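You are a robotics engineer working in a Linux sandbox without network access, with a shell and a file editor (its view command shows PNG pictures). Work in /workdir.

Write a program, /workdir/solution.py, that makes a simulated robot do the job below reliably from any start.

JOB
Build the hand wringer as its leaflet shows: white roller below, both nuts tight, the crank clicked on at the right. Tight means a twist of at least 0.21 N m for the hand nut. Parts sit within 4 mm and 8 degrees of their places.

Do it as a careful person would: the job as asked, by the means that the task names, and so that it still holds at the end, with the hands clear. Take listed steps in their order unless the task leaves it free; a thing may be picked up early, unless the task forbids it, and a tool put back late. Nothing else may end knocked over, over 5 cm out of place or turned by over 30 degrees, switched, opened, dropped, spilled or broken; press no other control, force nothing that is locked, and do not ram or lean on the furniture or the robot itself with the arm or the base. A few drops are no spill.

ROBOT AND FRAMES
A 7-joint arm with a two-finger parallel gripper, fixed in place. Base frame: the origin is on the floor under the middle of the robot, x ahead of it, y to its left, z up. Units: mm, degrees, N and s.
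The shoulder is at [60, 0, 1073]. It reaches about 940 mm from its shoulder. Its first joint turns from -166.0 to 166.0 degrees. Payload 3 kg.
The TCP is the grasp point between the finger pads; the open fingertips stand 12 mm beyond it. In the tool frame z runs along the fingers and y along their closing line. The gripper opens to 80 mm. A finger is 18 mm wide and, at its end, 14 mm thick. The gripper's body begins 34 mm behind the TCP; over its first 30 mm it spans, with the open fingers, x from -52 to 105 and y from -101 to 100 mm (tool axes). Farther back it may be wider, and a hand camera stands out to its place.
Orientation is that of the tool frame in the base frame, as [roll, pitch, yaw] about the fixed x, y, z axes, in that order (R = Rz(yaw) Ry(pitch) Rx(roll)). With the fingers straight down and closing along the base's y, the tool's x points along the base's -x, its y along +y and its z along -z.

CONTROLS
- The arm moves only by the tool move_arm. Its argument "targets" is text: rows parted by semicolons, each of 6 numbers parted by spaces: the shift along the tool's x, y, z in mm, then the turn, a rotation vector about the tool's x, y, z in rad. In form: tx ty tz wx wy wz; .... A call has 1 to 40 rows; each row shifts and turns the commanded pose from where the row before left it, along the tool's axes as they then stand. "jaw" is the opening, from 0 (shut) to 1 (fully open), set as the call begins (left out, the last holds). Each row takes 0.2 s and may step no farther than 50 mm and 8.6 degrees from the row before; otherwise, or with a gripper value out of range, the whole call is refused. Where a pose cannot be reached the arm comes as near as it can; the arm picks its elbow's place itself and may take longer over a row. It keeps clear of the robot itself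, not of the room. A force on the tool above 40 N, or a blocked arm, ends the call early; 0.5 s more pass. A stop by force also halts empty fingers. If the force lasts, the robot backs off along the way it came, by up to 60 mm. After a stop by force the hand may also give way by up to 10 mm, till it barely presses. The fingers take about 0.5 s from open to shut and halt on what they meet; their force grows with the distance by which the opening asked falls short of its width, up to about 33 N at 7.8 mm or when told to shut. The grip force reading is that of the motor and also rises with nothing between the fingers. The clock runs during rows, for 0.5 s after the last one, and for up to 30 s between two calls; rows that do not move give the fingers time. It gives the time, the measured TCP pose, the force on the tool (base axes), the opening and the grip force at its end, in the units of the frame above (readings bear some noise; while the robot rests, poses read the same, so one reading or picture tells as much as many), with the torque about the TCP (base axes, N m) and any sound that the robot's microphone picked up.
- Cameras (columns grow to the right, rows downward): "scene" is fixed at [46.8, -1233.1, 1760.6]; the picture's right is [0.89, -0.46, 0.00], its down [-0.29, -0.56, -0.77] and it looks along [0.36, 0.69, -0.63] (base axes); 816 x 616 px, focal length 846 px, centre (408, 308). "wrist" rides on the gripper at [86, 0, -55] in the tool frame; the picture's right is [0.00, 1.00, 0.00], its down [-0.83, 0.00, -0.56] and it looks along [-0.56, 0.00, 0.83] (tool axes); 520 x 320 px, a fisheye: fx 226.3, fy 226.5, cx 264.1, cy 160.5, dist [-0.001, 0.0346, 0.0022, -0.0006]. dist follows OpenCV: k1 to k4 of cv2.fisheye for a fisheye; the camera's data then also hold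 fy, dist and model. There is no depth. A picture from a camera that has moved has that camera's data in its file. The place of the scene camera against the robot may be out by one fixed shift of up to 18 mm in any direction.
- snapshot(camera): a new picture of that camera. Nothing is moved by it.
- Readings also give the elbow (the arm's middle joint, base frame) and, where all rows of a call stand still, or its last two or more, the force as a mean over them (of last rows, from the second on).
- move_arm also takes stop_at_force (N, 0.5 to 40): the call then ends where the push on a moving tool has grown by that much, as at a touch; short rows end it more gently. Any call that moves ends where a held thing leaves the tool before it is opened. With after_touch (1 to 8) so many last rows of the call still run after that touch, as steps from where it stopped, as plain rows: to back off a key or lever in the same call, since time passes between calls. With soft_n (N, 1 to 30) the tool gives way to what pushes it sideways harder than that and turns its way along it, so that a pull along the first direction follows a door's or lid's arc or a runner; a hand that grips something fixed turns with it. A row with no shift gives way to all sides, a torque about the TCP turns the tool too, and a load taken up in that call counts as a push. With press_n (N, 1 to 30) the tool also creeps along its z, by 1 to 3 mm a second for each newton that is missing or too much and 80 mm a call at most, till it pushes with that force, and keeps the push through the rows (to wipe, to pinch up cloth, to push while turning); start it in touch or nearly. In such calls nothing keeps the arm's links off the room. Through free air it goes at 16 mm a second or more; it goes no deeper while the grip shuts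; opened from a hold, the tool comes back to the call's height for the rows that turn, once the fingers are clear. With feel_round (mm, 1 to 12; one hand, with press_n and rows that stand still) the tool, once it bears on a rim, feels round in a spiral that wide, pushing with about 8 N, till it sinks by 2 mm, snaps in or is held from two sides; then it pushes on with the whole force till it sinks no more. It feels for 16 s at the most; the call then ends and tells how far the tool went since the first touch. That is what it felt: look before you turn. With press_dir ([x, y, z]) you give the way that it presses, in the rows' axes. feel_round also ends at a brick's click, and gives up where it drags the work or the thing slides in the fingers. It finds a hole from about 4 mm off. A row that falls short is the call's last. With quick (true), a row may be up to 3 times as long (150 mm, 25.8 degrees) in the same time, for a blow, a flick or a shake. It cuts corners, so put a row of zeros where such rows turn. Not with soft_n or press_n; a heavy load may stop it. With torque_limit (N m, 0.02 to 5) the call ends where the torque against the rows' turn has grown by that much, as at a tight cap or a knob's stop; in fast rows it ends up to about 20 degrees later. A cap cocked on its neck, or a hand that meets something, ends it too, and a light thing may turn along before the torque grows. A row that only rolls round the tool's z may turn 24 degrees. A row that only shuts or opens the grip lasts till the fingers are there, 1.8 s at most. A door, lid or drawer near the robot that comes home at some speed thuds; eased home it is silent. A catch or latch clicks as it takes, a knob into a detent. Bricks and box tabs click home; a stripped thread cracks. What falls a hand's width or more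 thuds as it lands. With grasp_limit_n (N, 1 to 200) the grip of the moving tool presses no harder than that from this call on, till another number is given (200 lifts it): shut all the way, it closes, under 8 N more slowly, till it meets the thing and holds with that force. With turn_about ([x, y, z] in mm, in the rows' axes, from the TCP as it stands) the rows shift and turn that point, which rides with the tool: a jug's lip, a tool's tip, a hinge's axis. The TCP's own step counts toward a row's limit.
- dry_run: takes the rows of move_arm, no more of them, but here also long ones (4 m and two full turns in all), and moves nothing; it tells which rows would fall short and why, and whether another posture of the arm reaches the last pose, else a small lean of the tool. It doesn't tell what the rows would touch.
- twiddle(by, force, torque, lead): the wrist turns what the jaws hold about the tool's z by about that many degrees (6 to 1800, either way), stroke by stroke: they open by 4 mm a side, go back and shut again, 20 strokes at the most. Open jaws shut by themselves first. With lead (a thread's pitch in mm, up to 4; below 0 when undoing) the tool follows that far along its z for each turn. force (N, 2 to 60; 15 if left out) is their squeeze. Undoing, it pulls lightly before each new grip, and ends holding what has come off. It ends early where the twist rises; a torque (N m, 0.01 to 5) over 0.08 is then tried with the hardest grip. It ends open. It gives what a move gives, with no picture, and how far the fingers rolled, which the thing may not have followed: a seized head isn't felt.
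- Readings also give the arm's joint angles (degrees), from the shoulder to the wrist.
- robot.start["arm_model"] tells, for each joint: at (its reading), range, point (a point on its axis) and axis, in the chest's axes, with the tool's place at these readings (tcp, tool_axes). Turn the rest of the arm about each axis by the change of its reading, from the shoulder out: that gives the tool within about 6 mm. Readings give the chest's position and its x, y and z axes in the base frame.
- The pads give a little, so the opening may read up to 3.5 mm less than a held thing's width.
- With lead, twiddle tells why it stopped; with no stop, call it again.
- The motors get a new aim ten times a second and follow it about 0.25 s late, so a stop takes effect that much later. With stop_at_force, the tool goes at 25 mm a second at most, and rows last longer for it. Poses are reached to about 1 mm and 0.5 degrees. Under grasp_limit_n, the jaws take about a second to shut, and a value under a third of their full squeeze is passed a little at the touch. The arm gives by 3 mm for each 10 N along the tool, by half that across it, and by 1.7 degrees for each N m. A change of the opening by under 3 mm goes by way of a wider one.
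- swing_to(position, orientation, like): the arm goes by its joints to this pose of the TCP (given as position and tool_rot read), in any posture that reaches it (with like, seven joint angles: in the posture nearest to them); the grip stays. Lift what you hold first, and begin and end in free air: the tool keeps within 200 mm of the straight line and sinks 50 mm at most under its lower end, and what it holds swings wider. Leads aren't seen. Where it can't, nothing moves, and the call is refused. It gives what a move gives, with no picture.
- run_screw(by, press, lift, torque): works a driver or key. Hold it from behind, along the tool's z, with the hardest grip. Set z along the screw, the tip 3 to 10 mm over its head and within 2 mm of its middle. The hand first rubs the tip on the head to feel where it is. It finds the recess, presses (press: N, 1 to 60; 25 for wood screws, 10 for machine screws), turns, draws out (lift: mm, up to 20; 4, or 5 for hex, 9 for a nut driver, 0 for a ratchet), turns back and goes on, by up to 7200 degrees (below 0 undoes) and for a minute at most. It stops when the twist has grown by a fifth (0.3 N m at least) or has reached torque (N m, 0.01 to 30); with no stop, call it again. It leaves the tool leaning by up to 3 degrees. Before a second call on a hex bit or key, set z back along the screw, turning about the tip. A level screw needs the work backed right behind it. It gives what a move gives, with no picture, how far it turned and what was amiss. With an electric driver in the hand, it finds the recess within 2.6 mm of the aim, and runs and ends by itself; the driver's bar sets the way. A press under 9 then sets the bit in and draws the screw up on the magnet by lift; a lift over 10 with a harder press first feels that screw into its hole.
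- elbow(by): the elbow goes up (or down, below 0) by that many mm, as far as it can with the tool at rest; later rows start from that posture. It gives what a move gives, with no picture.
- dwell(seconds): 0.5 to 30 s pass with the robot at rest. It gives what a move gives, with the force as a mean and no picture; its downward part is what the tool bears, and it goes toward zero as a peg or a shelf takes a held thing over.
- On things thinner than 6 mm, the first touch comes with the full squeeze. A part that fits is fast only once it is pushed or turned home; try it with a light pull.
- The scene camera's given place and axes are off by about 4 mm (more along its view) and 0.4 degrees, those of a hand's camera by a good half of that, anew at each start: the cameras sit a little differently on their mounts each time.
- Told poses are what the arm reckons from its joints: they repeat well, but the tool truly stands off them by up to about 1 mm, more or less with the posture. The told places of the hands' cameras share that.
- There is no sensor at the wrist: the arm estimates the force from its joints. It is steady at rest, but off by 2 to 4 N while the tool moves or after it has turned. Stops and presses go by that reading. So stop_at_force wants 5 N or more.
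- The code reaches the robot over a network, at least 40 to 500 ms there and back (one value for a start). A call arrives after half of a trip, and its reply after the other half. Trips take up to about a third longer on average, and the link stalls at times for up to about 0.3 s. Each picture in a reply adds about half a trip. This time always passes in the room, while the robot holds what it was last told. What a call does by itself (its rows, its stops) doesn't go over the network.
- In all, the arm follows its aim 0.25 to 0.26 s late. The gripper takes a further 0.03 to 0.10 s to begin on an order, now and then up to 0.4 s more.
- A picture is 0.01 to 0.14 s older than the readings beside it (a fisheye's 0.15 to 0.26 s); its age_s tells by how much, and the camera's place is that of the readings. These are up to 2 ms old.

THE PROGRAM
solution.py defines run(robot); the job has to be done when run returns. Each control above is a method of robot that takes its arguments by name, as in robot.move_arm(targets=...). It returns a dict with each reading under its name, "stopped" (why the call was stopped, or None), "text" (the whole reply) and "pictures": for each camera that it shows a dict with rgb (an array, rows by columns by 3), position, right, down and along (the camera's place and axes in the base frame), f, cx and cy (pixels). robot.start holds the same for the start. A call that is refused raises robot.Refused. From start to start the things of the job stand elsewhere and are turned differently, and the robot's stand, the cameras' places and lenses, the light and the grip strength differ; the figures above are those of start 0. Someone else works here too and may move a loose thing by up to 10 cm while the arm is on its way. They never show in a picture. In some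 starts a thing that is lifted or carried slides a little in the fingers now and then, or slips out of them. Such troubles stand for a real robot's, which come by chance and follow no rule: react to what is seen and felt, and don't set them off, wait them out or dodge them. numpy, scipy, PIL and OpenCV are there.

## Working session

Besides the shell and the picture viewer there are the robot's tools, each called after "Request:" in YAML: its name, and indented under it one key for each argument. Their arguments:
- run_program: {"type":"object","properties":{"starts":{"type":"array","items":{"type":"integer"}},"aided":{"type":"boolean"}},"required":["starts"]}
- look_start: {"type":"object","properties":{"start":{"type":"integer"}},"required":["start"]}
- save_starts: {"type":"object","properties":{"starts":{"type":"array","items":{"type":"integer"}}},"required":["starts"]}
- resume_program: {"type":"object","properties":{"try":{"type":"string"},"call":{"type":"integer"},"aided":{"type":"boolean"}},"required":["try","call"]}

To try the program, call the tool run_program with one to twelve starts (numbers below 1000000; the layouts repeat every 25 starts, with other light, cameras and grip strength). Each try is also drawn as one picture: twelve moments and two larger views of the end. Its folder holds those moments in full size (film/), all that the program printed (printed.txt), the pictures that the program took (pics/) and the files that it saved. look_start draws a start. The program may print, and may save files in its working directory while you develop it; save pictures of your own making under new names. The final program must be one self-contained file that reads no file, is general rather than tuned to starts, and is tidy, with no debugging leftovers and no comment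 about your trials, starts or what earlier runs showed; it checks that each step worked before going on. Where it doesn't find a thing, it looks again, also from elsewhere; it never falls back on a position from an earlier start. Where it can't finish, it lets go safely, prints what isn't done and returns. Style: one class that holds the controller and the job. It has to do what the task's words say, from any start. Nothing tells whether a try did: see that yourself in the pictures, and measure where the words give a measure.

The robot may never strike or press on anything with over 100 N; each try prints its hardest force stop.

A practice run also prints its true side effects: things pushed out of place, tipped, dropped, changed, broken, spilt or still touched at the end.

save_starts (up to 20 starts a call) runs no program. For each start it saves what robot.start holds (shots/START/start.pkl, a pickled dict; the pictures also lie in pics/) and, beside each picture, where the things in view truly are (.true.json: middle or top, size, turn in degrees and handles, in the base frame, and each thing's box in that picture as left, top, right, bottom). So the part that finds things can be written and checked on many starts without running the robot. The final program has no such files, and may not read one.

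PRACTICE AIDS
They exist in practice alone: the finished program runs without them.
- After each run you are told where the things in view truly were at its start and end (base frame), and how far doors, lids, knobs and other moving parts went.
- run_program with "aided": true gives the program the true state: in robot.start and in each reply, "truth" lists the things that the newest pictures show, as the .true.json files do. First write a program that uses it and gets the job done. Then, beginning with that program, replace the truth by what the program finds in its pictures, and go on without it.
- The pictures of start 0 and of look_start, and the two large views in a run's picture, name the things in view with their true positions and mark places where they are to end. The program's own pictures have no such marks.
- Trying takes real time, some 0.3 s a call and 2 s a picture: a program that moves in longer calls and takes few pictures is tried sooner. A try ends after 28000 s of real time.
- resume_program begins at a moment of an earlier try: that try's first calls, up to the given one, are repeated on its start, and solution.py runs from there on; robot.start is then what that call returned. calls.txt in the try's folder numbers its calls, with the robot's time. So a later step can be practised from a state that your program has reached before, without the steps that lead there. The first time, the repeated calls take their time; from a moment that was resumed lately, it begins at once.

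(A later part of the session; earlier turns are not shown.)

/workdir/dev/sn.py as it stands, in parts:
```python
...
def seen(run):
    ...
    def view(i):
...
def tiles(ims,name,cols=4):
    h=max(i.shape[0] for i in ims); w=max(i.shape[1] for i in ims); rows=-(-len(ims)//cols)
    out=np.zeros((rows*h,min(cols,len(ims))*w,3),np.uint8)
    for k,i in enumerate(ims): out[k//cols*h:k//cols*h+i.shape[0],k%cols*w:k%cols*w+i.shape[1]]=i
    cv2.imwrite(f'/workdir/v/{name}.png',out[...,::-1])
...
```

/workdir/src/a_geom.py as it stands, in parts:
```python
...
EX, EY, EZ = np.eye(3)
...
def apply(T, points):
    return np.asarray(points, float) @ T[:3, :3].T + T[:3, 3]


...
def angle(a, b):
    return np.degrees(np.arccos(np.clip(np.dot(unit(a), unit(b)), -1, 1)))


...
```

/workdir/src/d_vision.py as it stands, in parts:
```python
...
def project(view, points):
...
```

```bash
cd /workdir && export OMP_NUM_THREADS=1 OPENBLAS_NUM_THREADS=1; awk '/MARK crank/{f=1} f' runs/024_start100/log.txt | grep -v "swing\|collect [^c]" | cut -c1-170 | sed -n 71,120p; python dev/sn.py 024_start100 129 130 132 133; cp v/sn.png v/sn1.png; python dev/sn.py 024_start100 p114 p115 p116 p117
```

```text
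collect crank 1 [0.12 0.13 0.15]
collect crank 1 [0.30 0.20]
 #132 found crank [264.1 -183.0 10.7 -90.0 -0.00 81.7] score 0.30 pics [190, 191]
   c802 t1881 move_ jaw=0.45 [226.5 -129.4 100.9] F [1.20 0.60 1.20] w 35.50 {'mean force': [0.16, -1.56, 0.93]} 
 #133 kept crank [265.1 -182.9 10.7 -90.0 0.00 83.3] score 0.12 pics [196, 197]
   last view 0.05 truth off [-0.81 -3.88 0.18]
plan 111.72 grip [56.0 -2.70 34.0 -90.0 -90.0 0.00] skew [0.00 0.00 0.00] open 36 direct False change 0.95 1.64
   c807 t1892 move_ stop_at_force=10 [238.3 -123.0 13.5] F [2.10 1.10 -0.60] w 35.50  
   c808 t1894 move_ jaw=0.00 [238.1 -123.0 13.6] F [0.40 1.00 0.70] w 17.50 g 41.20 {'mean force': [0.79, -0.44, 0.56]} 
   c809 t1895 move_  [237.7 -123.7 57.9] F [0.50 -0.00 1.60] w 17.50  
 #134 held crank [264.4 -183.2 55.2 -89.3 0.07 83.1] score 0.14 pics [198]
   slide [-0.16 -0.01 -0.60 0.01 0.63 0.01] [0.14 0.17 0.15 0.15] truth off [0.26 0.35 0.62]
 #135 held crank [320.9 -162.7 44.6 -19.3 0.16 0.02] score 0.14 pics [199]
   slide [0.44 0.03 -0.52 0.05 0.59 0.02] [0.14 0.16 0.14 0.16] truth off [0.55 0.62 1.18]
   c815 t1904 move_  [377.7 -153.0 65.9] F [3.00 -0.41 1.60] w 17.50  
   c816 t1907 move_ stop_at_force=7 [377.8 -152.5 37.2] F [-0.51 -1.50 2.70] w 17.50  
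   c817 t1909 move_ jaw=0.34 [377.9 -152.5 37.3] F [-0.80 -1.50 0.10] w 27.60 {'mean force': [-1.78, 0.42, -0.39]} 
   c818 t1910 move_  [377.1 -194.7 51.0] F [-1.20 0.50 -0.60] w 27.60  
   c819 t1912 move_ jaw=1.00 [377.4 -194.9 51.8] F [0.40 -0.00 -1.20] w 79.40 {'mean force': [0.32, -0.22, -0.93]} 
   c820 t1913 move_  [377.1 -194.9 61.4] F [0.50 -0.60 -1.20] w 79.40  
collect crank 1 [0.09 0.25]
 #136 found crank [319.1 -162.3 -0.11 -0.01 -0.03 2.95] score 0.25 pics [200]
   c827 t1924 move_ jaw=0.50 [351.6 -185.9 119.1] F [-1.30 -0.30 -2.80] w 39.60 {'mean force': [-0.14, 0.96, -2.65]} 
 #137 kept crank [319.1 -162.6 -0.26 -0.01 -0.03 2.91] score 0.28 pics [201, 202]
   last view 0.26 truth off [0.56 0.46 0.21]
plan 39.15 grip [-0.00 -0.00 16.1 180.0 -50.0 0.00] skew [0.00 0.00 0.00] open 40 direct True change 0.38 0.04
   c832 t1936 move_ stop_at_force=10 [319.0 -162.7 15.9] F [0.20 -0.10 -1.50] w 39.60  
   c833 t1937 move_ jaw=0.00 [319.0 -162.7 16.1] F [0.20 0.50 -1.30] w 20.90 g 41.90 {'mean force': [0.44, -0.5, -1.27]} 
   c834 t1939 move_  [311.4 -163.0 56.9] F [-0.20 0.80 -2.40] w 20.90  
 #138 held crank [311.8 -162.7 40.3 0.12 -2.22 3.05] score 0.30 pics [203]
   slide [0.04 0.02 0.38 0.02 2.40 -0.00] [0.30 0.33 0.33 0.30] truth off [0.96 -0.53 1.79]
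   c840 t1949 move_  [196.6 -0.39 78.1] F [0.49 -2.00 1.40] w 20.90  
 #139 held crank [179.3 -0.02 76.4 6.25 87.9 5.98] score 0.27 pics [204]
   slide [-0.27 0.00 1.07 0.01 2.16 0.04] [0.27 0.28 0.24 0.27] truth off [0.17 0.46 2.05]
 #140 frame frame [-0.11 -0.05 0.07 0.00 -0.00 -0.00] score 0.32 L619 pics [204]
   c842 t1952 move_  [189.7 -0.21 78.4] F [0.69 -2.70 1.70] w 20.90  
== MARK lined call 842 cpu 260
   c843 t1955 move_ stop_at_force=6 [169.0 -0.16 78.9] F [1.20 0.30 -3.40] w 20.90  
   c844 t1957 move_ press_n=12 feel_round=3 press_dir=[-0.72, 0.002, 0.694] [167.3 -0.26 78.9] F [-0.60 -0.40 -1.50] w 20.90 {'stopped': 'stopped in row 6: it sank and be
   c845 t1958 move_  [167.3 -0.26 79.0] F [-3.60 0.21 0.20] w 20.90  
   c846 t1960 move_ jaw=0.39 [168.2 -0.56 79.0] F [-1.50 2.30 0.30] w 31.00 {'mean force': [1.79, 1.87, 0.21]} 
   c847 t1961 move_  [199.5 -0.23 111.6] F [-2.10 -0.60 -1.80] w 31.00  
   c848 t1963 move_ jaw=1.00 [199.3 -0.43 111.3] F [-1.70 0.30 -0.30] w 79.90 {'mean force': [-0.03, 1.55, -0.57]} 
 #141 frame frame [-0.01 0.21 -0.02 0.00 0.00 0.01] score 0.45 L1060 pics [205]
 #142 built crank [154.1 0.19 76.9 -75.5 89.6 -75.3] score 0.25 pics [205]
  truth crank [180.1 -0.62 50.8] 90 1.00 [755.0, 831.0]
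== MARK end call 849 cpu 260
   c850 t1966 move_  [199.3 -0.68 111.3] F [-0.70 -0.80 0.40] w 79.90 {'mean force': [-0.58, 0.86, 0.49]} 
   c851 t1967 move_ jaw=1.00 [199.3 -0.99 150.7] F [-2.50 0.91 0.10] w 79.90  
```

View /workdir/v/sn1.png

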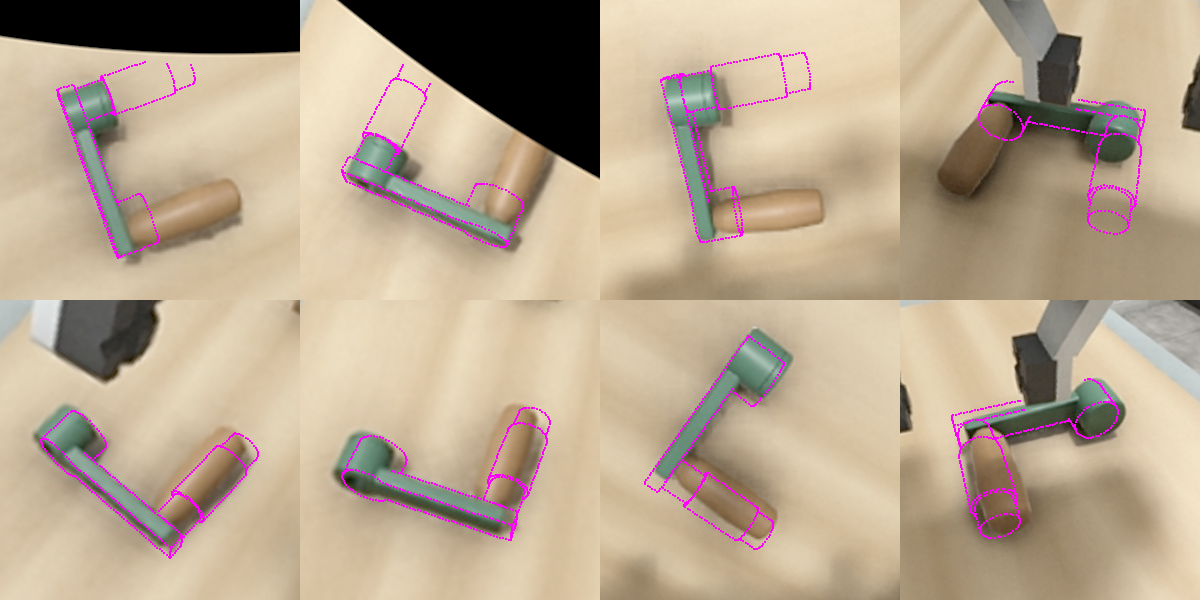

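View /workdir/v/sn.png

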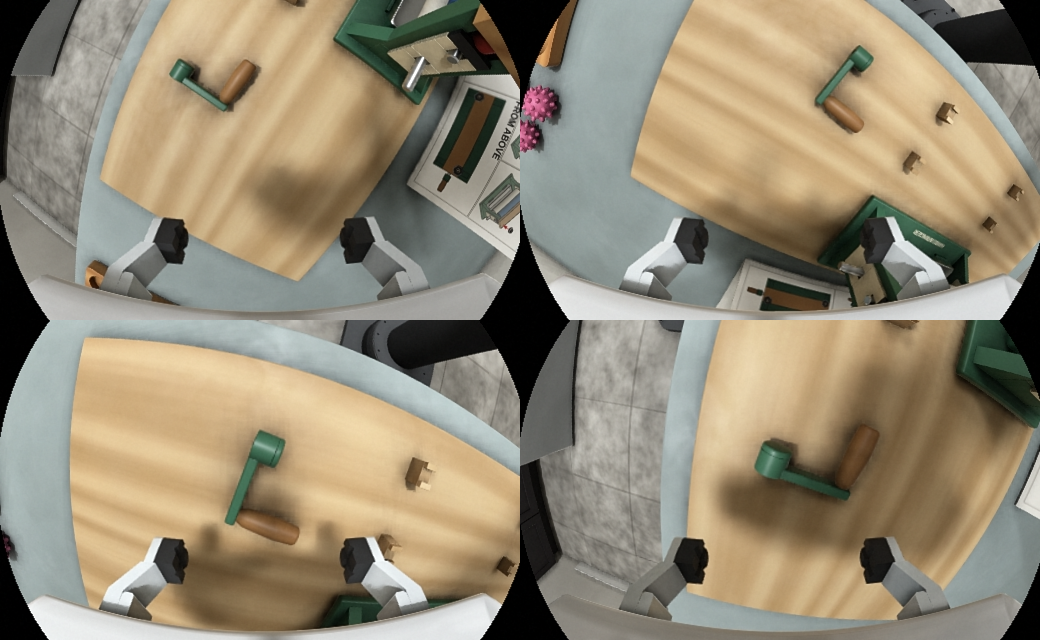

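```bash
cd /workdir && cat src/d_search.py src/b_parts.py
```

```text
from d_vision import *  # BUILD


# ---------------------------------------------------------------- finding things

CELL = 2.5
PLAN = np.dstack(np.meshgrid(np.arange(-640, 640, CELL), np.arange(-225, 290, CELL)))


def silhouette(view, body, T):
    mask = np.zeros(view.size[::-1], np.uint8)
    for piece in body.pieces:
        pixels = np.clip(project(view, apply(T, piece.corners)), -4000, 4000)
        cv2.fillConvexPoly(mask, cv2.convexHull((pixels * 8).astype(np.int32)), 1, shift=3)
    return mask


def green_patch(view):
    green = coloured(view, GREEN) > 0.5
    labels = ndimage.label(ndimage.binary_dilation(ndimage.binary_opening(green), iterations=2))[0]
    sizes = np.bincount(labels[green], minlength=2)
    return (green & (labels == sizes[1:].argmax() + 1)).astype(np.uint8)


def find_frame(views):
    """A rough pose of the frame from its green outline, and how well that matches (0 to 1)."""
    shown = [(view, patch) for view in views for patch in [green_patch(view)] if patch.sum() > 500]
    if not shown:
        return None, 0.0

    def match(T):
        masks = [(silhouette(view, FRAME.body, T), patch) for view, patch in shown]
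        return np.mean([cv2.countNonZero(a & b) / cv2.countNonZero(a | b) for a, b in masks])

    def blot(mask):
        moments = cv2.moments(mask)
        return moments["m00"] + 1, np.array([moments["m10"], moments["m01"]]) / (moments["m00"] + 1)

    guesses = []
    for (view, patch), yaw in itertools.product(shown, range(0, 180, 15)):
        area, centre = blot(patch)
        pixel, distance = centre.copy(), 190 * view.focal[0] / np.sqrt(area)
        for _ in range(4):
            at = apply(view.eye, distance * unit(np.r_[(pixel - view.centre) / view.focal, 1]))
            T = pose(at - 30 * EZ) @ turn(EZ, yaw)
            its_area, its_centre = blot(silhouette(view, FRAME.body, T))
            pixel, distance = pixel + centre - its_centre, distance * np.sqrt(its_area / area)
        guesses.append(T)
    best = max(guesses, key=match)
    ways = aimed(best[:3, 3] - shown[0][0].eye[:3, 3], shown[0][0].eye[:3, 0])[:3, :3].T * [[1], [1], [3]]
    for step in np.repeat([16, 8, 4, 2, 1], 6):
        best = max([best] + [T for s in SIDES for T in (best @ turn(EZ, s * step / 2),
                                                         *(pose(s * step * way) @ best for way in ways))], key=match)
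    return best, match(best)


def scan(sort, poses, views, spread):
    """The best reading of a big thing near any of the poses, which may lie 30 mm apart."""
    shifts, guesses = np.mgrid[-18:19:3, -18:19:3, 0:1].reshape(3, -1).T, []
    for T in poses:
        scores = likeness(sort, T, views, shifts, rough=True)
        guesses.append((scores.max(), pose(shifts[scores.argmax()]) @ T))
    return fit(sort.body, max(guesses, key=lambda guess: guess[0])[1], views, spread, (8, 6, 4, 3, 2, 1.5))


def find_card(frame, views):
    """The pose of the leaflet that stands behind the frame, or None."""
    places = itertools.product(range(-120, 151, 30), range(100, 191, 30), range(-14, 15, 2))
    T = scan(CARD, [frame @ shift(x, y, -7) @ turn(EZ, yaw) @ turn(EX, -30) for x, y, yaw in places], views, (10, 10, 3, 2, 2, 3))
    return T if rating(CARD, T, views) > 0.4 else None


def ground(points):
    """The height of the table, the board or the frame's deck under points (board's axes)."""
    x, y = np.abs(points[..., 0]), points[..., 1]
    return BOARD_THICK * (((x < 440) & (np.abs(y) < 165)) - 1.0) + DECK * ((x < 145) & (np.abs(y + BOARD_AT[1, 3]) < 65))


def overhead(sort, board, views):
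    """The sort's colour, the edges and their strength as seen from straight above, at the height of such a part."""
    level = ndimage.gaussian_filter(ground(PLAN), 20 if sort.long else 3)
    level += min(sort.size[2], 23) if sort.long else sort.spot[2]
    points = apply(board, np.dstack([PLAN, level]))
    total, weights = 0.0, 0.1
    for view in views:
        pixels = project(view, points)
        colour = coloured(view, sort.colour)
        if sort.colour in (GREEN, BLACK):
            colour = colour * (1 - cv2.dilate(green_patch(view) & cv2.dilate(
                silhouette(view, FRAME.body, board @ inv(BOARD_AT)), np.ones((15, 15))), np.ones((5, 5))))
        few = points[::3, ::3]
        seen = cv2.erode(in_sight(view, few.reshape(-1, 3)).reshape(few.shape[:2]).astype(np.float32), np.ones((3, 3)))
        weight = cv2.resize(seen * (300 / np.linalg.norm(few - view.eye[:3, 3], axis=2).clip(250)) ** 5, level.shape[::-1])
        flat = sample(view.tones, pixels) * np.float32([1, 1, 2])
        total += weight[..., None] * np.dstack([sample(colour, pixels), grain(flat, 0.05),
                                                np.linalg.norm(sample(view.grain, pixels), axis=2)])
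        weights += weight[..., None]
    return (total / weights).astype(np.float32).transpose(2, 0, 1)


def likely_places(sort, board, views, count, near=None):
    """Where such parts may be, best first: x and y on the board and, for long parts, their heading."""
    colour, along, oblique, busy = overhead(sort, board, views)
    if sort.long:
        half = sort.size[:2] / 2 if sort.size[1] > 50 else np.array([105.0, 20.0])
        grid = np.dstack(np.meshgrid(*[np.arange(-64, 65) * CELL] * 2))
        scores = []
        for yaw in np.radians(np.arange(0, 180, 3)):
            out = np.abs(grid @ [[np.cos(yaw), -np.sin(yaw)], [np.sin(yaw), np.cos(yaw)]]) - half
            rim = np.exp(-0.5 * (out.max(2) / 3) ** 2) * np.where(out[..., 0] > out[..., 1], 2, -1)
            face, halo = out.max(2) < 0, np.abs(out.max(2) - 12) < 8
            spread = lambda image, kernel: cv2.filter2D(image, -1, np.float32(kernel), borderType=cv2.BORDER_CONSTANT)
            edges = spread(np.float32(along * np.cos(2 * yaw) + oblique * np.sin(2 * yaw)), rim / np.abs(rim).sum())
            scores.append((edges + 0.1).clip(0) * spread(colour, face / face.sum() - 0.3 * halo / halo.sum()))
        score, yaws = np.max(scores, 0), 3.0 * np.argmax(scores, 0)
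    else:
        blur = lambda image, mm: cv2.GaussianBlur(image, (0, 0), mm / CELL)
        score, yaws = (blur(colour, 0.3 * sort.size[1]) - 0.9 * blur(colour, 0.8 * sort.size[1])) * blur(busy, 15), None
    peaks = (score == ndimage.maximum_filter(score, 11)) & (score > 0.008)
    if near is not None:
        peaks &= np.linalg.norm(PLAN - apply(inv(board), near[0])[:2], axis=2) < near[1]
    cells = sorted(map(tuple, np.argwhere(peaks)), key=lambda cell: -score[cell])[:count]
    return [(PLAN[cell], None if yaws is None else yaws[cell]) for cell in cells if score[cell] > 0.1 * score[cells[0]]]


def stances(sort, place, yaw):
    """The ways a part may lie at a place, flat or tipped over the board's edge: pose (board's axes) and oddness."""
    beyond = np.abs(place) - (440, 165)
    outward = np.eye(3)[beyond.argmax()] * np.sign(place[beyond.argmax()])
    if yaw is not None:
        beyond += np.abs([np.cos(np.radians(yaw)), np.sin(np.radians(yaw))]) * 20
    alike, known = np.array(sort.alike)[:, :3, :3], np.zeros((1, 3, 3))
    for (odd, rest), spin in itertools.product(enumerate(sort.rests), range(0, 360, 15) if yaw is None else (yaw, yaw + 180)):
        flat = turn(EZ, spin) @ rest
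        if np.einsum("nij,ij->n", known, flat[:3, :3]).max() > 2.99:
            continue
        known = np.concatenate([known, flat[:3, :3] @ alike])
        tips = [(outward, 0)]
        if -14 < beyond.max() < sort.size.max() / 2 + 8:
            tips += [(outward, 1), (outward, 1.6)]
            tips += [(side * np.sign(side @ outward), 1) for side in flat[:3, :3].T if 0.3 < abs(side @ outward) < 0.97]
        for downhill, share in tips:
            tip = np.degrees(np.arcsin(min(0.55, BOARD_THICK / np.ptp(apply(flat, sort.body.corners) @ downhill))))
            T = turn(np.cross(EZ, downhill), share * tip) @ flat
            T = pose(np.r_[place, 0] - apply(T, sort.spot)) @ T
            points = apply(T, sort.sketch.points)
            under = ground(points) if share else ground(np.r_[place, 0] + np.outer((-8, 8), outward))
            for lift in [(under - points[:, 2]).max()] if share else np.unique(under) - points[:, 2].min():
                yield shift(z=lift) @ T, bool(share), min(odd, 2) + 0.5 * bool(share)


def best_views(views, point, screens, count=3):
    views = [view for view in views if in_sight(view, point[None], screens)[0]]
    return sorted(views, key=lambda view: np.linalg.norm(view.eye[:3, 3] - point))[:count]


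def recognise(sort, board, views, place, yaw, screens=()):
    """The best reading of a place as a part of this sort."""
    views = best_views(views, apply(board, np.r_[place, ground(place) + 15]), screens)
    best = Record(kind=sort, pose=None, score=0.0, tipped=False)
    if not views:
        return best
    step = np.linalg.norm(views[0].eye[:3, 3] - apply(board, np.r_[place, 15])).clip(220) / 150
    shifts = np.mgrid[-12:12.1:step, -12:12.1:step, 0:1].reshape(3, -1).T
    guesses = []
    for T, tipped, odd in stances(sort, place, yaw):
        scores = likeness(sort, board @ T, views, shifts, screens, rough=True) * 0.96 ** odd
        guesses.append((scores.max(), pose(shifts[scores.argmax()]) @ board @ T, tipped, odd))
    for _, T, tipped, odd in sorted(guesses, key=lambda guess: -guess[0])[:6]:
        spread = (5, 5, 4, 10, 10, 15) if tipped else (5, 5, 3 if yaw is not None else 1.5, 0.3, 0.3, 15)
        T = fit(sort.body, T, views, spread, (3, 2, 1.5) if yaw is None else (7, 5, 3, 2, 1.5), screens)
        score = rating(sort, T, views, screens) * 0.96 ** odd
        if score > best.score:
            best = Record(kind=sort, pose=T, score=score, tipped=tipped)
    return best


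def rating(sort, T, views, screens=()):
    return likeness(sort, T, views, screens=screens)[0] * sharpness(sort, T, views, screens)
from c_arm import *  # BUILD


# ---------------------------------------------------------------- the kit
# The frame's axes: x to the right along the rollers, y away from the robot, z up from the board.

POST_X, STUD_Y, POST_TOP, STUD_TOP, SILL, DECK = 125.0, 20.5, 158.0, 187.0, 44.0, 12.0
BLOCK_HIGH, AXLE_HIGH, PAD_THICK, BEAM_THICK, NUT_HIGH, BOARD_THICK = 40.5, 33.5, 12.0, 14.0, 17.0, 12.0
SHAFT_END, HUB_HIGH = 168.0, 18.0
THREAD, TIGHT = 1.25, 0.21
SIDES = (-1, 1)
BOARD_AT = shift(0, -85)

# Ranges of brightness, tint and blueness (logarithms, measured against the wood of the board).
RED = (-9, 9), (0.45, 9), (-9, 9)
GREEN = (-9, 9), (-9, -0.3), (-9, 0.3)
BLUE = (-9, 9), (-0.4, -0.05), (0.48, 9)
BLACK = (-9, -0.6), (-0.09, 0.09), (0.08, 0.45)
WHITE = (-0.3, 9), (-0.055, 0.05), (0.13, 0.36)
STEEL = (-9, 9), (-0.055, 0.05), (0.13, 0.36)
CREAM = (-9, 9), (-0.13, -0.02), (-0.2, 0.19)
WOOD = (-9, 9), (-0.025, 0.2), (-0.4, 0.08)

UPRIGHT, OVER = np.eye(4), turn(EX, 180)
HALF_TURNS = [UPRIGHT, turn(EZ, 180)]
ALL_TURNS = [turn(EZ, a) for a in range(0, 360, 15)]


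def grips(at, closing, width, cost=0.0, fitting=0, pitches=range(-180, 180, 10)):
    """Tool poses round one closing line. Up to the pitch `fitting` they serve to build the part in."""
    down = -EZ if abs(closing[2]) < 0.9 else EX
    return [Record(tool=pose(at) @ turn(closing, pitch) @ aimed(down, np.cross(side * closing, down)), width=width,
                   cost=cost, fitting=bool(fitting) and abs(pitch) <= fitting) for pitch in pitches for side in SIDES]


def kind(name, colour, pieces, crates, bores=(), alike=HALF_TURNS, rests=(UPRIGHT,), holds=(), spot=None, painted=None):
    """A sort of part. alike: turns that leave it the same; rests: ways to lie; spot: the middle of its colour;
    painted: which points bear that colour."""
    size = np.ptp(np.concatenate([piece.corners for piece in pieces]), axis=0)
    spacing = np.clip(size.max() / 60, 1.0, 3.0)
    body = solid(pieces, bores, spacing)
    low = body.corners.min(0)
    cloud = low + size * np.random.default_rng(0).random((4000, 3))
    cloud = cloud[painted(*cloud.T)] if painted else cloud
    palm = moved(np.array([grip.tool for grip in holds]).reshape(-1, 4, 4), hand_crates(80)[8:])
    holds = [grip for grip, room in zip(holds, separation(palm, np.array(crates))) if room > 2]
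    return Record(name=name, colour=colour, body=body, sketch=solid(pieces, bores, 3.5 * spacing), size=size,
                  middle=low + size / 2, spot=low + size / 2 if spot is None else np.array(spot, float),
                  core=cloud[inside(body, cloud)][:60], crates=np.array(crates), alike=alike, rests=rests, grips=holds,
                  long=size[0] > 150, rolls=name.endswith("roller"))


def frame_kind():
    pieces, crates = [box(-145, 145, -65, 65, 0, DECK)], [crate(-145, 145, -65, 65, 0, DECK)]
    post = np.array([(13, DECK), (28, DECK), (28, POST_TOP), (15, POST_TOP), (13, POST_TOP - 5)])
    gusset = np.array([(28, DECK), (59, DECK), (28, 56)])
    for s in SIDES:
        x = sorted((s * (POST_X - 8), s * (POST_X + 8)))
        pieces += [box(*x, -13, 13, DECK, SILL), rod(4, POST_TOP, STUD_TOP - 1.5, (s * POST_X, s * STUD_Y), sides=12)]
        crates += [crate(*x, -28, 28, DECK, SILL), crate(s * 121, s * 129, s * 16.5, s * 24.5, POST_TOP, STUD_TOP)]
        for g in SIDES:
            pieces += [prism((outline * (g, 1))[::g], *x, axis=0) for outline in (post, gusset)]
            crates += [crate(*x, g * y0, g * y1, DECK, top)
                       for y0, y1, top in ((13, 28, POST_TOP), (28, 43, 56), (43, 59, 35))]
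    return kind("frame", GREEN, pieces, crates)


def block_kind():
    pieces = [box(-8.6, 8.6, -12.5, 12.5, 0, 28.5)]
    for s in SIDES:
        pieces += [box(s * 8.6, s * 12.5, -18, 18, 0, 28.5), box(-8.6, 8.6, s * 5.6, s * 12.5, 28.5, BLOCK_HIGH)]
        pieces += [box(s * 8.6, s * 12.5, g * 5.6, g * 18, 28.5, BLOCK_HIGH) for g in SIDES]
    holds = grips((0, 0, 28), EX, 25, fitting=30) + grips((0, 0, 16), EX, 25, 10) + grips((0, 0, 20), EZ, 40.5, 30)
    holds += [grip for s in SIDES for grip in grips((s * 9, 0, 28), EY, 36, 10)]
    return kind("bearing block", CREAM, pieces, [crate(-12.5, 12.5, -18, 18, 0, BLOCK_HIGH)], holds=holds,
                rests=(UPRIGHT, turn(EY, 90), turn(EX, 90), OVER))


def pad_kind():
    pieces = [box(-8.6, 8.6, -12.5, 12.5, 0, PAD_THICK), rod(4, PAD_THICK, 25.5, sides=12)]
    pieces += [box(s * 8.6, s * 12.5, -18, 18, 0, PAD_THICK) for s in SIDES]
    holds = grips((0, 0, 12), EX, 25, fitting=30)
    holds += [grip for at in ((0, 0, 0), (0, 9, 8), (0, -9, 8)) for grip in grips(at, EX, 25, 10)]
    holds += [grip for s in SIDES for z in (4, 11) for grip in grips((s * 11, 0, z), EY, 36, 10)]
    holds += [grip for T in ALL_TURNS[:12] for grip in grips((0, 0, 27), T[:3, 0], 8, 25, pitches=range(-30, 31, 10))]
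    return kind("pressure pad", BLACK, pieces, [crate(-12.5, 12.5, -18, 18, 0, PAD_THICK), crate(-4, 4, -4, 4, 12, 26)],
                rests=(UPRIGHT, turn(EY, 90), turn(EX, 90), turn(EY, 122), turn(EX, 136)), holds=holds, spot=(0, 0, 8))


def buffer_kind():
    flipped = [T @ shift(z=20) @ OVER for T in ALL_TURNS]
    holds = [grip for T in ALL_TURNS[:12] for z, cost in ((17, 0), (3, 0), (10, 5))
             for grip in grips((0, 0, z), T[:3, 0], 22, cost, fitting=180)]
    holds += grips((0, 0, 10), EZ, 20, 20)
    return kind("buffer", RED, [rod(11, 0, 20)], round_crates(11, 0, 20), [rod(4.6, 0, 20, sides=12)],
                ALL_TURNS + flipped, (UPRIGHT, turn(EY, 90)), holds)


def nut_kind():
    sixths = ALL_TURNS[::4]
    holds = [grip for T in ALL_TURNS[:12] for z in (14, 8) for grip in grips((0, 0, z), T[:3, 1], 32, fitting=z > 10)]
    return kind("hand nut", BLACK, [rod(16.7, 5, NUT_HIGH, sides=6), rod(9, 0, 5, sides=12)],
                round_crates(14.5, 0, NUT_HIGH), [rod(4.2, 0, NUT_HIGH, sides=12), rod(6.5, 16.9, NUT_HIGH, sides=16)],
                sixths, (UPRIGHT, turn(EX, 90), OVER), holds, painted=lambda x, y, z: np.hypot(x, y) > 10)


def crank_kind():
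    pieces = [rod(11, 0, HUB_HIGH), box(0, 64, -6.7, 6.7, 0.01, 7)]
    pieces += [rod(radius, low, high, (56, 0), sides=12) for radius, low, high in ((7.5, 7, 20), (9, 20, 48), (7.5, 48, 58))]
    crates = round_crates(11, 0, HUB_HIGH) + [crate(0, 64, -7, 7, 0, 7), crate(47, 65, -9, 9, 7, 58)]
    holds = grips((0, 0, 13), EY, 22, fitting=60)
    holds += [grip for a in (-20, 20) for grip in grips((0, 0, 15), turn(EZ, a)[:3, 1], 22, 10, 60, (-50, -40))]
    for grip in holds:
        grip.cost += 40 * (grip.tool[0, 0] < 0)
    holds += [grip for T in ALL_TURNS[:12:2] for grip in grips((56, 0, 34), T[:3, 0], 18, 25, pitches=range(-180, 180, 15))]
    return kind("crank", GREEN, pieces, crates, alike=[UPRIGHT], spot=(8, 0, 9), painted=lambda x, y, z: x < 45,
                rests=(UPRIGHT, turn(EX, 90), turn(EX, -90)), holds=holds)


def pan_kind():
    pieces = [box(-99.7, 99.7, -27.6, 27.6, 0, 2)]
    for s in SIDES:
        pieces += [box(-99.7, 99.7, s * 25.6, s * 27.6, 2, 18.8), box(s * 97, s * 99.7, -25.6, 25.6, 2, 18.8)]
    holds = [grip for x in range(-80, 81, 20) for grip in grips((x, 0, 17), EY, 56, abs(x), fitting=30 * (abs(x) < 50))]
    return kind("drain pan", STEEL, pieces, [crate(-100, 100, -28, 28, 0, 20)], holds=holds)


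def beam_kind():
    holds = [grip for x in range(-60, 61, 20) for grip in grips((x, 0, 12), EY, 58, abs(x), fitting=30 * (abs(x) < 30))]
    return kind("top beam", WOOD, [box(-145, 145, -29, 29, 0, BEAM_THICK)], [crate(-145, 145, -29, 29, 0, BEAM_THICK)],
                [rod(5, 0, BEAM_THICK, (s * POST_X, s * STUD_Y), sides=16) for s in SIDES], holds=holds)


def roller_kind(name, colour, end):
    pieces = [rod(radius, low, high, axis=0, sides=sides) for radius, low, high, sides in (
        (20, -105, 105, 36), (9, -111.5, -105, 16), (9, 105, 111.5, 16), (5, -142, -111.5, 16), (5, 111.5, end, 16))]
    crates = moved(turn(EY, 90), round_crates(20, -105, 105) + [crate(-5, 5, -5, 5, -142, end)])
    holds = [grip for x in (0, -20, 20) for grip in grips((x + (end - 142) / 4, 0, 2), EY, 40, abs(x), fitting=30)]
    return kind(name, colour, pieces, crates, alike=HALF_TURNS if end == 142 else [UPRIGHT], holds=holds, spot=(0, 0, 0))


FRAME, PAN, BLOCK, PAD, BUFFER = frame_kind(), pan_kind(), block_kind(), pad_kind(), buffer_kind()
BEAM, NUT, CRANK = beam_kind(), nut_kind(), crank_kind()
WHITE_ROLLER, BLUE_ROLLER = roller_kind("white roller", WHITE, SHAFT_END), roller_kind("blue roller", BLUE, 142)
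KINDS = (BLUE_ROLLER, WHITE_ROLLER, PAN, BUFFER, CRANK, BLOCK, PAD, NUT, BEAM)


def step(name, sort, seat, entry, slack=1.0):
    """A part's seat in the frame's axes. It meets the work `entry` above its seat (along the seat's z) and may be
    let go up to `slack` above it."""
    return Record(name=name, kind=sort, seat=seat, entry=entry, slack=slack)


def pair(name, sort, level, top, slack=1.0, aside=0.0):
    return [step(f"{side} {name}", sort, shift(s * POST_X, s * aside, level), top - level, slack)
            for s, side in zip(SIDES, ("left", "right"))]


UPPER, PADS = SILL + BLOCK_HIGH, SILL + 2 * BLOCK_HIGH
LEAFLET = [
    step("drain pan", PAN, shift(z=DECK), 7),
    *pair("lower block", BLOCK, SILL, POST_TOP, 134 - SILL),
    step("white roller", WHITE_ROLLER, shift(z=SILL + AXLE_HIGH), 17),
    *pair("upper block", BLOCK, UPPER, POST_TOP, 134 - UPPER),
    step("blue roller", BLUE_ROLLER, shift(z=UPPER + AXLE_HIGH), 17),
    *pair("pressure pad", PAD, PADS, POST_TOP, 21),
    *pair("buffer", BUFFER, PADS + PAD_THICK, POST_TOP, 5),
    step("top beam", BEAM, shift(z=POST_TOP), STUD_TOP - POST_TOP),
    *pair("hand nut", NUT, POST_TOP + BEAM_THICK, STUD_TOP, 8, STUD_Y),
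    step("crank", CRANK, shift(SHAFT_END - 14, 0, SILL + AXLE_HIGH) @ turn(EY, 90), 14)]

CARD = kind("leaflet", STEEL, [box(-210, 210, 0, 0.5, 0, 297)], [crate(-213, 213, -3, 130, -8, 300)])
BEHIND = moved(shift(0, 100, -BOARD_THICK) @ turn(EX, -26), [crate(-300, 320, 0, 150, 0, 300)])[0]
BOARD = kind("board", WOOD, [box(-440, 440, -165, 165, -BOARD_THICK, 0)], [
    crate(-1500, 1500, -210, 700, -100, -BOARD_THICK), crate(-440, 440, -165, 165, -BOARD_THICK, 0),
    *(crate(x - 7, x + 7, y - 12, y + 12, 0, 23) for x in (-POST_X, POST_X) for y in (-45, -120))])
```

```bash
cd /workdir && cat src/d_vision.py; cat dev/off.py | head -60
```

```text
from b_parts import *  # BUILD


# ---------------------------------------------------------------- pictures

def camera_pose(picture):
    return rigid(pose(picture["position"], np.column_stack([picture[k] for k in ("right", "down", "along")])))


def hand_screen(width):
    """What the hand hides from its own camera."""
    half = width / 2
    finger = np.array([(half + 2, -7), (half + 5, -36), (half + 30, -36), (half + 30, -25), (half + 19, -7)])
    return hull([box(-23, 23, -107, 107, -60, -31.5)]
                + [box(-10.5, 10.5, s * (half - 0.7), s * (half + 17), -8, 13.5) for s in SIDES]
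                + [prism((finger * (s, 1))[::s], -13, 13, axis=0) for s in SIDES])


def grain(image, faint):
    """The direction of the edges as cosine and sine of the double angle, fading for faint edges."""
    du, dv = (cv2.Sobel(image, -1, *order) / 8 for order in ((1, 0), (0, 1)))
    uu, uv, vv = (du * du).sum(2), (du * dv).sum(2), (dv * dv).sum(2)
    return np.dstack([uu - vv, 2 * uv]) / (uu + vv + faint ** 2)[..., None]


def make_view(picture, eye, tool=None, width=80.0):
    """A picture made ready for use: linear light, colour tones and edges."""
    rgb = picture["rgb"].astype(np.float32)
    smooth = cv2.GaussianBlur(rgb, (0, 0), 0.8)
    red, green, blue = np.log(smooth + 8).transpose(2, 0, 1)
    return Record(eye=eye, tool=tool, width=width, focal=np.array([picture["f"], picture.get("fy", picture["f"])]),
                  rgb=picture["rgb"],  # DEV
                  centre=np.array([picture["cx"], picture["cy"]]) - 0.5, size=np.array(rgb.shape[1::-1]),
                  fisheye=picture["dist"] if picture.get("model") == "fisheye" else None,
                  screens=[] if tool is None else [(hand_screen(width), tool)],
                  light=cv2.GaussianBlur((rgb / 255) ** 2.2, (0, 0), 0.6),
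                  tones=np.dstack([green, red - green + 0.6 * (blue - green), blue - green]),
                  wood=np.array([np.median(green), 0.0, -0.25]), masks={}, grain=grain(np.log(smooth + 25), 0.04),
                  coarse_grain=grain(cv2.GaussianBlur(np.log(smooth + 25), (0, 0), 1.5), 0.025))


def project(view, points):
    q = (points - view.eye[:3, 3]) @ view.eye[:3, :3]
    if view.fisheye is None:
        return view.centre + view.focal * q[..., :2] / np.maximum(q[..., 2:], 1)
    r = np.hypot(q[..., 0], q[..., 1]) + 1e-9
    t = np.arctan2(r, q[..., 2])
    return view.centre + view.focal * q[..., :2] * (t * np.polyval([*view.fisheye[::-1], 1], t * t) / r)[..., None]


def sample(image, pixels, how=cv2.INTER_LINEAR):
    pixels = np.asarray(pixels, np.float32)
    values = cv2.remap(image, pixels.reshape(-1, pixels.shape[-2], 2), None, how)
    return values.reshape(pixels.shape[:-1] + image.shape[2:])


def in_sight(view, points, screens=()):
    """Which points are in the picture and hidden neither by the hand nor by the screens (solid, pose)."""
    pixels = project(view, points)
    seen = ((pixels > 3) & (pixels < view.size - 4)).all(1)
    if view.fisheye is not None:
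        seen &= np.linalg.norm(pixels - view.centre, axis=1) < view.size[0] / 2 - 8
    for body, T in (*view.screens, *screens):
        back = inv(T)
        eye, local = apply(back, view.eye[:3, 3]), apply(back, points[seen])
        seen[seen] = ~blocked(body, eye, local, 1 - 1.5 / np.linalg.norm(local - eye, axis=1))
    return seen


def balance(view, board):
    """Takes the wood of the board as the measure of the picture's colours."""
    points = apply(board, np.mgrid[-430:431:10, -155:156:10, 0:1].reshape(3, -1).T)
    points = points[in_sight(view, points)]
    if len(points) > 30:
        tones = sample(view.tones, project(view, points))
        tones = tones[np.abs(tones[:, 1] - view.wood[1]) < 0.15]
        if len(tones) > 20:
            view.wood = np.median(tones[tones[:, 2] < np.percentile(tones[:, 2], 25) + 0.12], axis=0)
            view.masks.clear()
    return view


def coloured(view, colour):
    """How well each pixel has the colour, from 0 to 1."""
    if colour not in view.masks:
        low, high = (np.transpose(colour) + view.wood).astype(np.float32)
        within = np.minimum(view.tones - low, high - view.tones) / np.float32([0.3, 0.03, 0.06])
        view.masks[colour] = np.clip(within + 0.5, 0, 1).prod(2)
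    return view.masks[colour]


# ---------------------------------------------------------------- fitting a model's edges

def outline(body, T, view, screens=()):
    """The model's visible edge points: their places, pixels, normals in the picture, and which are on a contour."""
    eye = apply(inv(T), view.eye[:3, 3])
    toward = eye - body.points
    front1, front2 = (toward * body.n1).sum(1) > 0, (toward * body.n2).sum(1) > 0
    i = np.flatnonzero(np.where(body.smooth, front1 != front2, front1 | front2))
    i = i[~blocked(body, eye, body.points[i], 1 - 0.5 / np.linalg.norm(toward[i], axis=1))]
    i = i[in_sight(view, apply(T, body.points[i]), screens)]
    points = apply(T, body.points[i])
    pixels = project(view, points)
    along = project(view, points + 0.1 * body.tangents[i] @ T[:3, :3].T) - pixels
    return Record(points=points, pixels=pixels, normals=unit(along[:, ::-1] * (1, -1)),
                  lengths=10 * np.linalg.norm(along, axis=1) * body.lengths[i],
                  contour=(front1 != front2)[i] | body.rim[i])


def slopes(view, points):
    """Pixels per mm along each axis: points x 3 x 2."""
    return (project(view, points[:, None] + 0.1 * np.eye(3)) - project(view, points)[:, None]) * 10


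def edge_offsets(body, T, view, reach, screens=()):
    """Looks for the picture's edge within reach pixels of each edge point.
    Rows: the point, the offset's gradient, the offset and its weight."""
    line = outline(body, T, view, screens)
    if len(line.points) < 3:
        return np.zeros((0, 8))
    steps = np.arange(-reach - 1, reach + 1.01, 0.5)
    across = line.pixels[:, None] + steps[:, None] * line.normals[:, None]
    aside = (line.normals[:, ::-1] * (1, -1))[:, None]
    profile = np.maximum(sum(sample(view.light, across + k * aside, cv2.INTER_CUBIC) for k in (-1, 0, 1)) / 3, 0)
    rise, contrast = (np.linalg.norm(p[:, 2:] - p[:, :-2], axis=2) for p in (profile, 255 * profile ** (1 / 2.2)))
    before, here, after, steps = rise[:, :-2], rise[:, 1:-1], rise[:, 2:], steps[2:-2]
    contrast = contrast[:, 1:-1] * ((here >= before) & (here > after))
    best = np.arange(len(here)), (contrast / (contrast + 25) * np.exp(-0.5 * (steps / (0.7 * reach)) ** 2)).argmax(1)
    offsets = (steps + np.clip(0.25 * (before - after) / np.minimum(before - 2 * here + after, -1e-6), -1, 1))[best]
    weights = contrast[best] ** 2 / (contrast[best] ** 2 + 8 ** 2) * np.minimum(line.lengths, 3) / 2
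    return np.c_[line.points, (slopes(view, line.points) * line.normals[:, None]).sum(2), offsets, weights]


def levers(rows, about):
    """How the offsets change with a shift and a turn of the points, in the axes of a pose."""
    gradient = rows[:, 3:6]
    return np.c_[gradient @ about[:3, :3], np.cross(rows[:, :3] - about[:3, 3], gradient) @ about[:3, :3]]


def robust_step(J, rows, reach, spread, sofar):
    """Least squares that lets stray edges go. spread is how far each unknown may be from where it began."""
    step, offsets = np.zeros(len(spread)), rows[:, 6]
    for width in (0.6, 0.6, 0.4, 0.25, 0.25, 0.25):
        weights = 0.3 * rows[:, 7] / (1 + ((offsets - J @ step) / (width * reach)) ** 2) ** 2
        step = np.linalg.solve((J.T * weights) @ J + np.diag(spread ** -2), J.T @ (weights * offsets) - sofar / spread ** 2)
    return step


def fit(body, T, views, spread, reaches=(4, 3, 2, 1.5), screens=(), about=None):
    """Moves a model onto the edges in the views. spread: mm and degrees, in the axes of the pose `about`."""
    about = pose(apply(T, body.corners.mean(0))) if about is None else about
    spread, moves = np.r_[spread[:3], np.radians(spread[3:])], np.zeros(6)
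    within = inv(about) @ T
    for reach in reaches:
        pivot = about @ twist(moves)
        rows = np.concatenate([edge_offsets(body, pivot @ within, view, reach, screens) for view in views])
        moves += robust_step(levers(rows, pose(pivot[:3, 3], about[:3, :3])), rows, reach, spread, moves)
    return rigid(about @ twist(moves) @ within)


def calibrate(frame, mount, views):
    """Fits the frame and the camera's place on the hand together, with the finger pads as known marks.
    Gives how well they fit, and the two poses."""
    spread, moves = np.array([20, 20, 20, 0.002, 0.002, 0.2, 2, 2, 3, 0.005, 0.005, 0.005]), np.zeros(12)
    half = views[0].width / 2
    pads = solid([box(-8.7, 8.7, s * (half + 1), s * (half + 9.5), -5, 9.55) for s in SIDES], spacing=1.0)
    for reach in (12, 10, 8, 6, 4, 3, 2, 1.5):
        all_rows, J = [], []
        for view in views:
            view.eye = view.tool @ mount @ twist(moves[6:])
            rows = edge_offsets(FRAME.body, frame @ twist(moves[:6]), view, reach)
            marks = edge_offsets(pads, view.tool, Record(**{**vars(view), "screens": []}), reach)
            x, y, z = apply(inv(view.tool), marks[:, :3]).T
            marks = marks[(np.abs(y) > half + 2) & ((x < 8.6) | (z > -4.9)) & (reach < 5)]
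            marks[:, 7] *= 2 / len(views)
            all_rows += [rows, marks]
            J += [np.c_[levers(rows, frame), -levers(rows, view.eye)], np.c_[0 * marks[:, :6], -levers(marks, view.eye)]]
        moves += robust_step(np.concatenate(J), np.concatenate(all_rows), reach, spread, moves)
    frame = frame @ twist(moves[:6])
    return sharpness(FRAME, frame, views), frame, mount @ twist(moves[6:])


def likeness(sort, T, views, shifts=np.zeros((1, 3)), screens=(), rough=False):
    """How well the views show such a part at the pose (about 0 to 1), for each of several small shifts of it."""
    total, count = np.zeros(len(shifts)), 30.0
    for view in views:
        line = outline(sort.sketch if rough else sort.body, T, view, screens)
        core = apply(T, sort.core[:20] if rough else sort.core)
        core = core[in_sight(view, core, screens)]
        if len(line.points) < 6 or len(core) < 3:
            continue
        shifted = lambda points: project(view, points) + np.tensordot(shifts, slopes(view, points), (1, 1))
        u, v = line.normals.T
        close = np.linalg.norm(view.eye[:3, 3] - core[0]) < 0.9 * view.focal[0]
        agree = (sample(view.coarse_grain if rough and close else view.grain, shifted(line.points)) * np.c_[u * u - v * v, 2 * u * v]).sum(2)
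        weights = line.lengths * np.where(line.contour, 1.0, 0.4)
        colour = sample(coloured(view, sort.colour), shifted(core)).mean(1)
        total += (np.maximum(agree, 0) ** (2 if rough else 3) @ weights) * np.minimum(0.3 + colour, 1)
        count += weights.sum()
    return total / count


def sharpness(sort, T, views, screens=()):
    """The share of the model's edges that the views show within a pixel of their place."""
    rows = np.concatenate([edge_offsets(sort.body, T, view, 2, screens) for view in views])
    return rows[:, 7] @ np.exp(-0.5 * (rows[:, 6] / 0.7) ** 2) / (rows[:, 7].sum() + 10)
import sys; sys.path.insert(0,'/workdir/src')
from d_search import *
import pickle, glob, os, cam as C
np.set_printoptions(suppress=True,linewidth=200,precision=2)
def show(T): return np.round(np.r_[T[:3,3],Rotation.from_matrix(T[:3,:3]).as_euler('xyz',degrees=True)],2)
def overlay(v,items,centre,w,px=400,gamma=.6):
    centre=np.asarray(centre,float); d=unit(centre-v.eye[:3,3]); L=np.linalg.norm(centre-v.eye[:3,3])
    ex=unit(np.cross(v.eye[:3,1] if abs(d[2])>.95 else -EZ,d)); ey=np.cross(d,ex)
    a=(np.arange(px)+.5)*w/px-w/2
    uv=project(v,centre+a[None,:,None]*ex+a[:,None,None]*ey).astype(np.float32)
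    im=cv2.remap(v.rgb,uv[...,0],uv[...,1],cv2.INTER_CUBIC); im=(255*(im/255.)**gamma).astype(np.uint8)
    for body,T in items:
        q=outline(body,T,v).points-v.eye[:3,3]
        q=q[q@d>1]
        for x,y in ((np.c_[q@ex,q@ey]/(q@d)[:,None]*L+w/2)*px/w).astype(int):
            if 0<=x<px-1 and 0<=y<px-1: im[y:y+1+(px>250),x:x+1+(px>250)]=(255,0,255)
    return im
KINDS={'drain pan':PAN,'bearing block':BLOCK,'pressure pad':PAD,'buffer':BUFFER,'top beam':BEAM,'hand nut':NUT,'crank':CRANK,'drive roller':WHITE_ROLLER,'top roller':BLUE_ROLLER}
def load(path):
    n=int(path.split('start')[1]); D=pickle.load(open(path+'/shots.pkl','rb')); V=[]
    for s in D['shots']:
        tool=pose(s['p'],s['R']); v=make_view(s['pic'],camera_pose(s['pic']),tool,s['width']); v.name=s['name']; v.thing=s.get('thing'); V.append(v)
    told=inv(V[0].tool)@V[0].eye
    o,R=C.workframe(n); cal=[v for v in V if v.name=='cal']
    F,mount=calibrate(pose(o,R),told,cal,(10,8,6,4,3,2,1.5))
    for v in V: v.eye=v.tool@mount; balance(v,F@BOARD_AT)
    return Record(n=n,V=V,F=F,F0=pose(o,R),mount=mount,told=told,truth=D['truth'],start=D['start'])
RUNS=sorted(glob.glob('/workdir/runs/00[67]_start*'))
```

```bash
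cd /workdir && cat src/a_geom.py | sed -n 60,155p
```

```text
def gap(A, B):
    """Distance and angle (degrees) between two poses."""
    step = untwist(inv(A) @ B)
    return np.linalg.norm(step[:3]), np.degrees(np.linalg.norm(step[3:]))


def between(A, B, share):
    step = untwist(inv(A) @ B)
    return A @ twist(step * share)


def aimed(z, x, at=(0, 0, 0)):
    """The pose with this z axis and its x axis as near to x as can be."""
    z = unit(z)
    x = unit(np.asarray(x, float) - np.dot(x, z) * z)
    return pose(at, np.column_stack([x, np.cross(z, x), z]))


def angle(a, b):
    return np.degrees(np.arccos(np.clip(np.dot(unit(a), unit(b)), -1, 1)))


def heading(v):
    return np.degrees(np.arctan2(v[1], v[0]))


# ---------------------------------------------------------------- solids

def prism(outline, low, high, axis=2, smooth=False):
    """A convex outline (counter-clockwise) drawn out along an axis."""
    outline = np.asarray(outline, float)
    order = np.argsort([(axis + 1) % 3, (axis + 2) % 3, axis])
    lift = lambda flat, level: np.c_[flat, np.full(len(flat), level)][:, order]
    foot, top, along = lift(outline, low), lift(outline, high), np.eye(3)[axis]
    side = unit(np.cross(np.roll(foot, -1, 0) - foot, along))
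    edges = []
    for i in range(len(outline)):
        j = (i + 1) % len(outline)
        edges += [(foot[i], foot[j], side[i], -along, False), (top[i], top[j], side[i], along, False),
                  (foot[j], top[j], side[i], side[j], smooth)]
    return Record(corners=np.r_[foot, top], edges=edges, normals=np.r_[side, [-along, along]],
                  levels=np.r_[(side * foot).sum(1), -low, high])


def box(x0, x1, y0, y1, z0, z1):
    (x0, x1), (y0, y1) = sorted((x0, x1)), sorted((y0, y1))
    return prism([(x0, y0), (x1, y0), (x1, y1), (x0, y1)], z0, z1)


def rod(radius, low, high, at=(0, 0), axis=2, sides=24):
    a = np.arange(sides) * 2 * np.pi / sides
    return prism(np.c_[np.cos(a), np.sin(a)] * radius + at, low, high, axis, smooth=sides > 8)


def hull(pieces):
    """A union of convex pieces."""
    return Record(pieces=pieces, normals=np.concatenate([p.normals for p in pieces]),
                  levels=np.concatenate([p.levels for p in pieces]),
                  first=np.cumsum([0] + [len(p.levels) for p in pieces[:-1]]),
                  corners=np.concatenate([p.corners for p in pieces]))


def solid(pieces, bores=(), spacing=1.5):
    """A hull with points along its true edges and along the rims of its bores."""
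    body, rows = hull(pieces), []
    for is_rim, group in enumerate((pieces, bores)):
        for a, b, n1, n2, smooth in (edge for piece in group for edge in piece.edges):
            if is_rim and smooth:
                continue
            length = np.linalg.norm(b - a)
            count = max(1, round(length / spacing))
            traits = np.r_[(b - a) / length, n2 if is_rim else n1, n2, smooth, is_rim, length / count]
            rows.append(np.c_[a + np.outer(np.arange(count) + 0.5, b - a) / count, np.tile(traits, (count, 1))])
    rows = np.concatenate(rows)
    at, n1, n2 = rows[:, :3], rows[:, 6:9], rows[:, 9:12]
    across = unit(n1 - n2)
    covered = [inside(body, at + 0.1 * d) for d in (across, -across, unit(n1 + n2))]
    flush = (covered[0] != covered[1]) & ~covered[2]
    rows = rows[~(flush | (covered[0] & covered[1])) | (rows[:, 13] > 0)]
    body.points, body.tangents, body.n1, body.n2 = (rows[:, k:k + 3] for k in (0, 3, 6, 9))
    body.smooth, body.rim, body.lengths = rows[:, 12] > 0, rows[:, 13] > 0, rows[:, 14]
    return body


def inside(body, points):
    return (np.maximum.reduceat(points @ body.normals.T - body.levels, body.first, 1) < 0).any(1)


def blocked(body, eye, points, reach):
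    """Which rays from the eye to the points meet the body within reach (1 is at the point)."""
    rate = ((points - eye) @ body.normals.T).astype(np.float32)
    rate[np.abs(rate) < 1e-6] = 1e-6
    t = (body.levels - body.normals @ eye).astype(np.float32) / rate
    enter = np.maximum.reduceat(np.where(rate < 0, t, 0), body.first, 1)
    leave = np.minimum.reduceat(np.where(rate > 0, t, np.inf), body.first, 1)
    return (enter < np.minimum(leave, np.reshape(reach, (-1, 1)))).any(1)
```

```bash
cd /workdir && export OMP_NUM_THREADS=1 OPENBLAS_NUM_THREADS=1; cat > dev/q.py <<'E'
from sn import *
D=seen('024_start100')
T=D.seen[133][2]
c=apply(T,(28,0,28))
info=[]
for i in range(114,198):
    p=D.pics[i]; eye=(p['tool']@D.mount)[:3,3]; d=eye-c
    info.append((np.linalg.norm(d),angle(d,EZ),i))
good=sorted([x for x in info if x[0]<220],key=lambda x:x[1]+x[0]/5)[:6]; print(good)
ims=[]
for _,_,i in good[:2]+[(0,0,196),(0,0,132)]:
    v=D.view(i); s=6
    xs=np.arange(-20,80,1/s); zs=np.arange(75,-15,-1/s)
    P=np.dstack(np.meshgrid(xs,zs)); P=np.dstack([P[...,0],0*P[...,0],P[...,1]])
    uv=project(v,apply(T,P)).astype(np.float32)
    im=cv2.remap(v.rgb,uv[...,0],uv[...,1],cv2.INTER_CUBIC); im=(255*(im/255.)**.7).astype(np.uint8)
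    for x in range(-20,80,5):
        for z in range(-15,75,5): cv2.circle(im,(int((x+20)*s),int((75-z)*s)),2 if x%10==0 and z%10==0 else 1,(255,0,0) if x==0 or z==0 else (0,0,255),-1)
    cv2.putText(im,str(apply(inv(T),v.eye[:3,3]).round()),(5,20),0,.6,(0,0,0))
    ims.append(im)
tiles(ims,'a',2)
E
python dev/q.py
```

```text
[(np.float64(156.40682139226746), np.float64(3.5259396018265083), 158), (np.float64(157.00618282286905), np.float64(3.4754908659030166), 178), (np.float64(153.42088460524147), np.float64(8.698184594928906), 167), (np.float64(154.45561787580013), np.float64(9.669659103889352), 169), (np.float64(155.29247976607041), np.float64(10.366002659528837), 125), (np.float64(155.12938059057655), np.float64(10.66610675733996), 139)]
```

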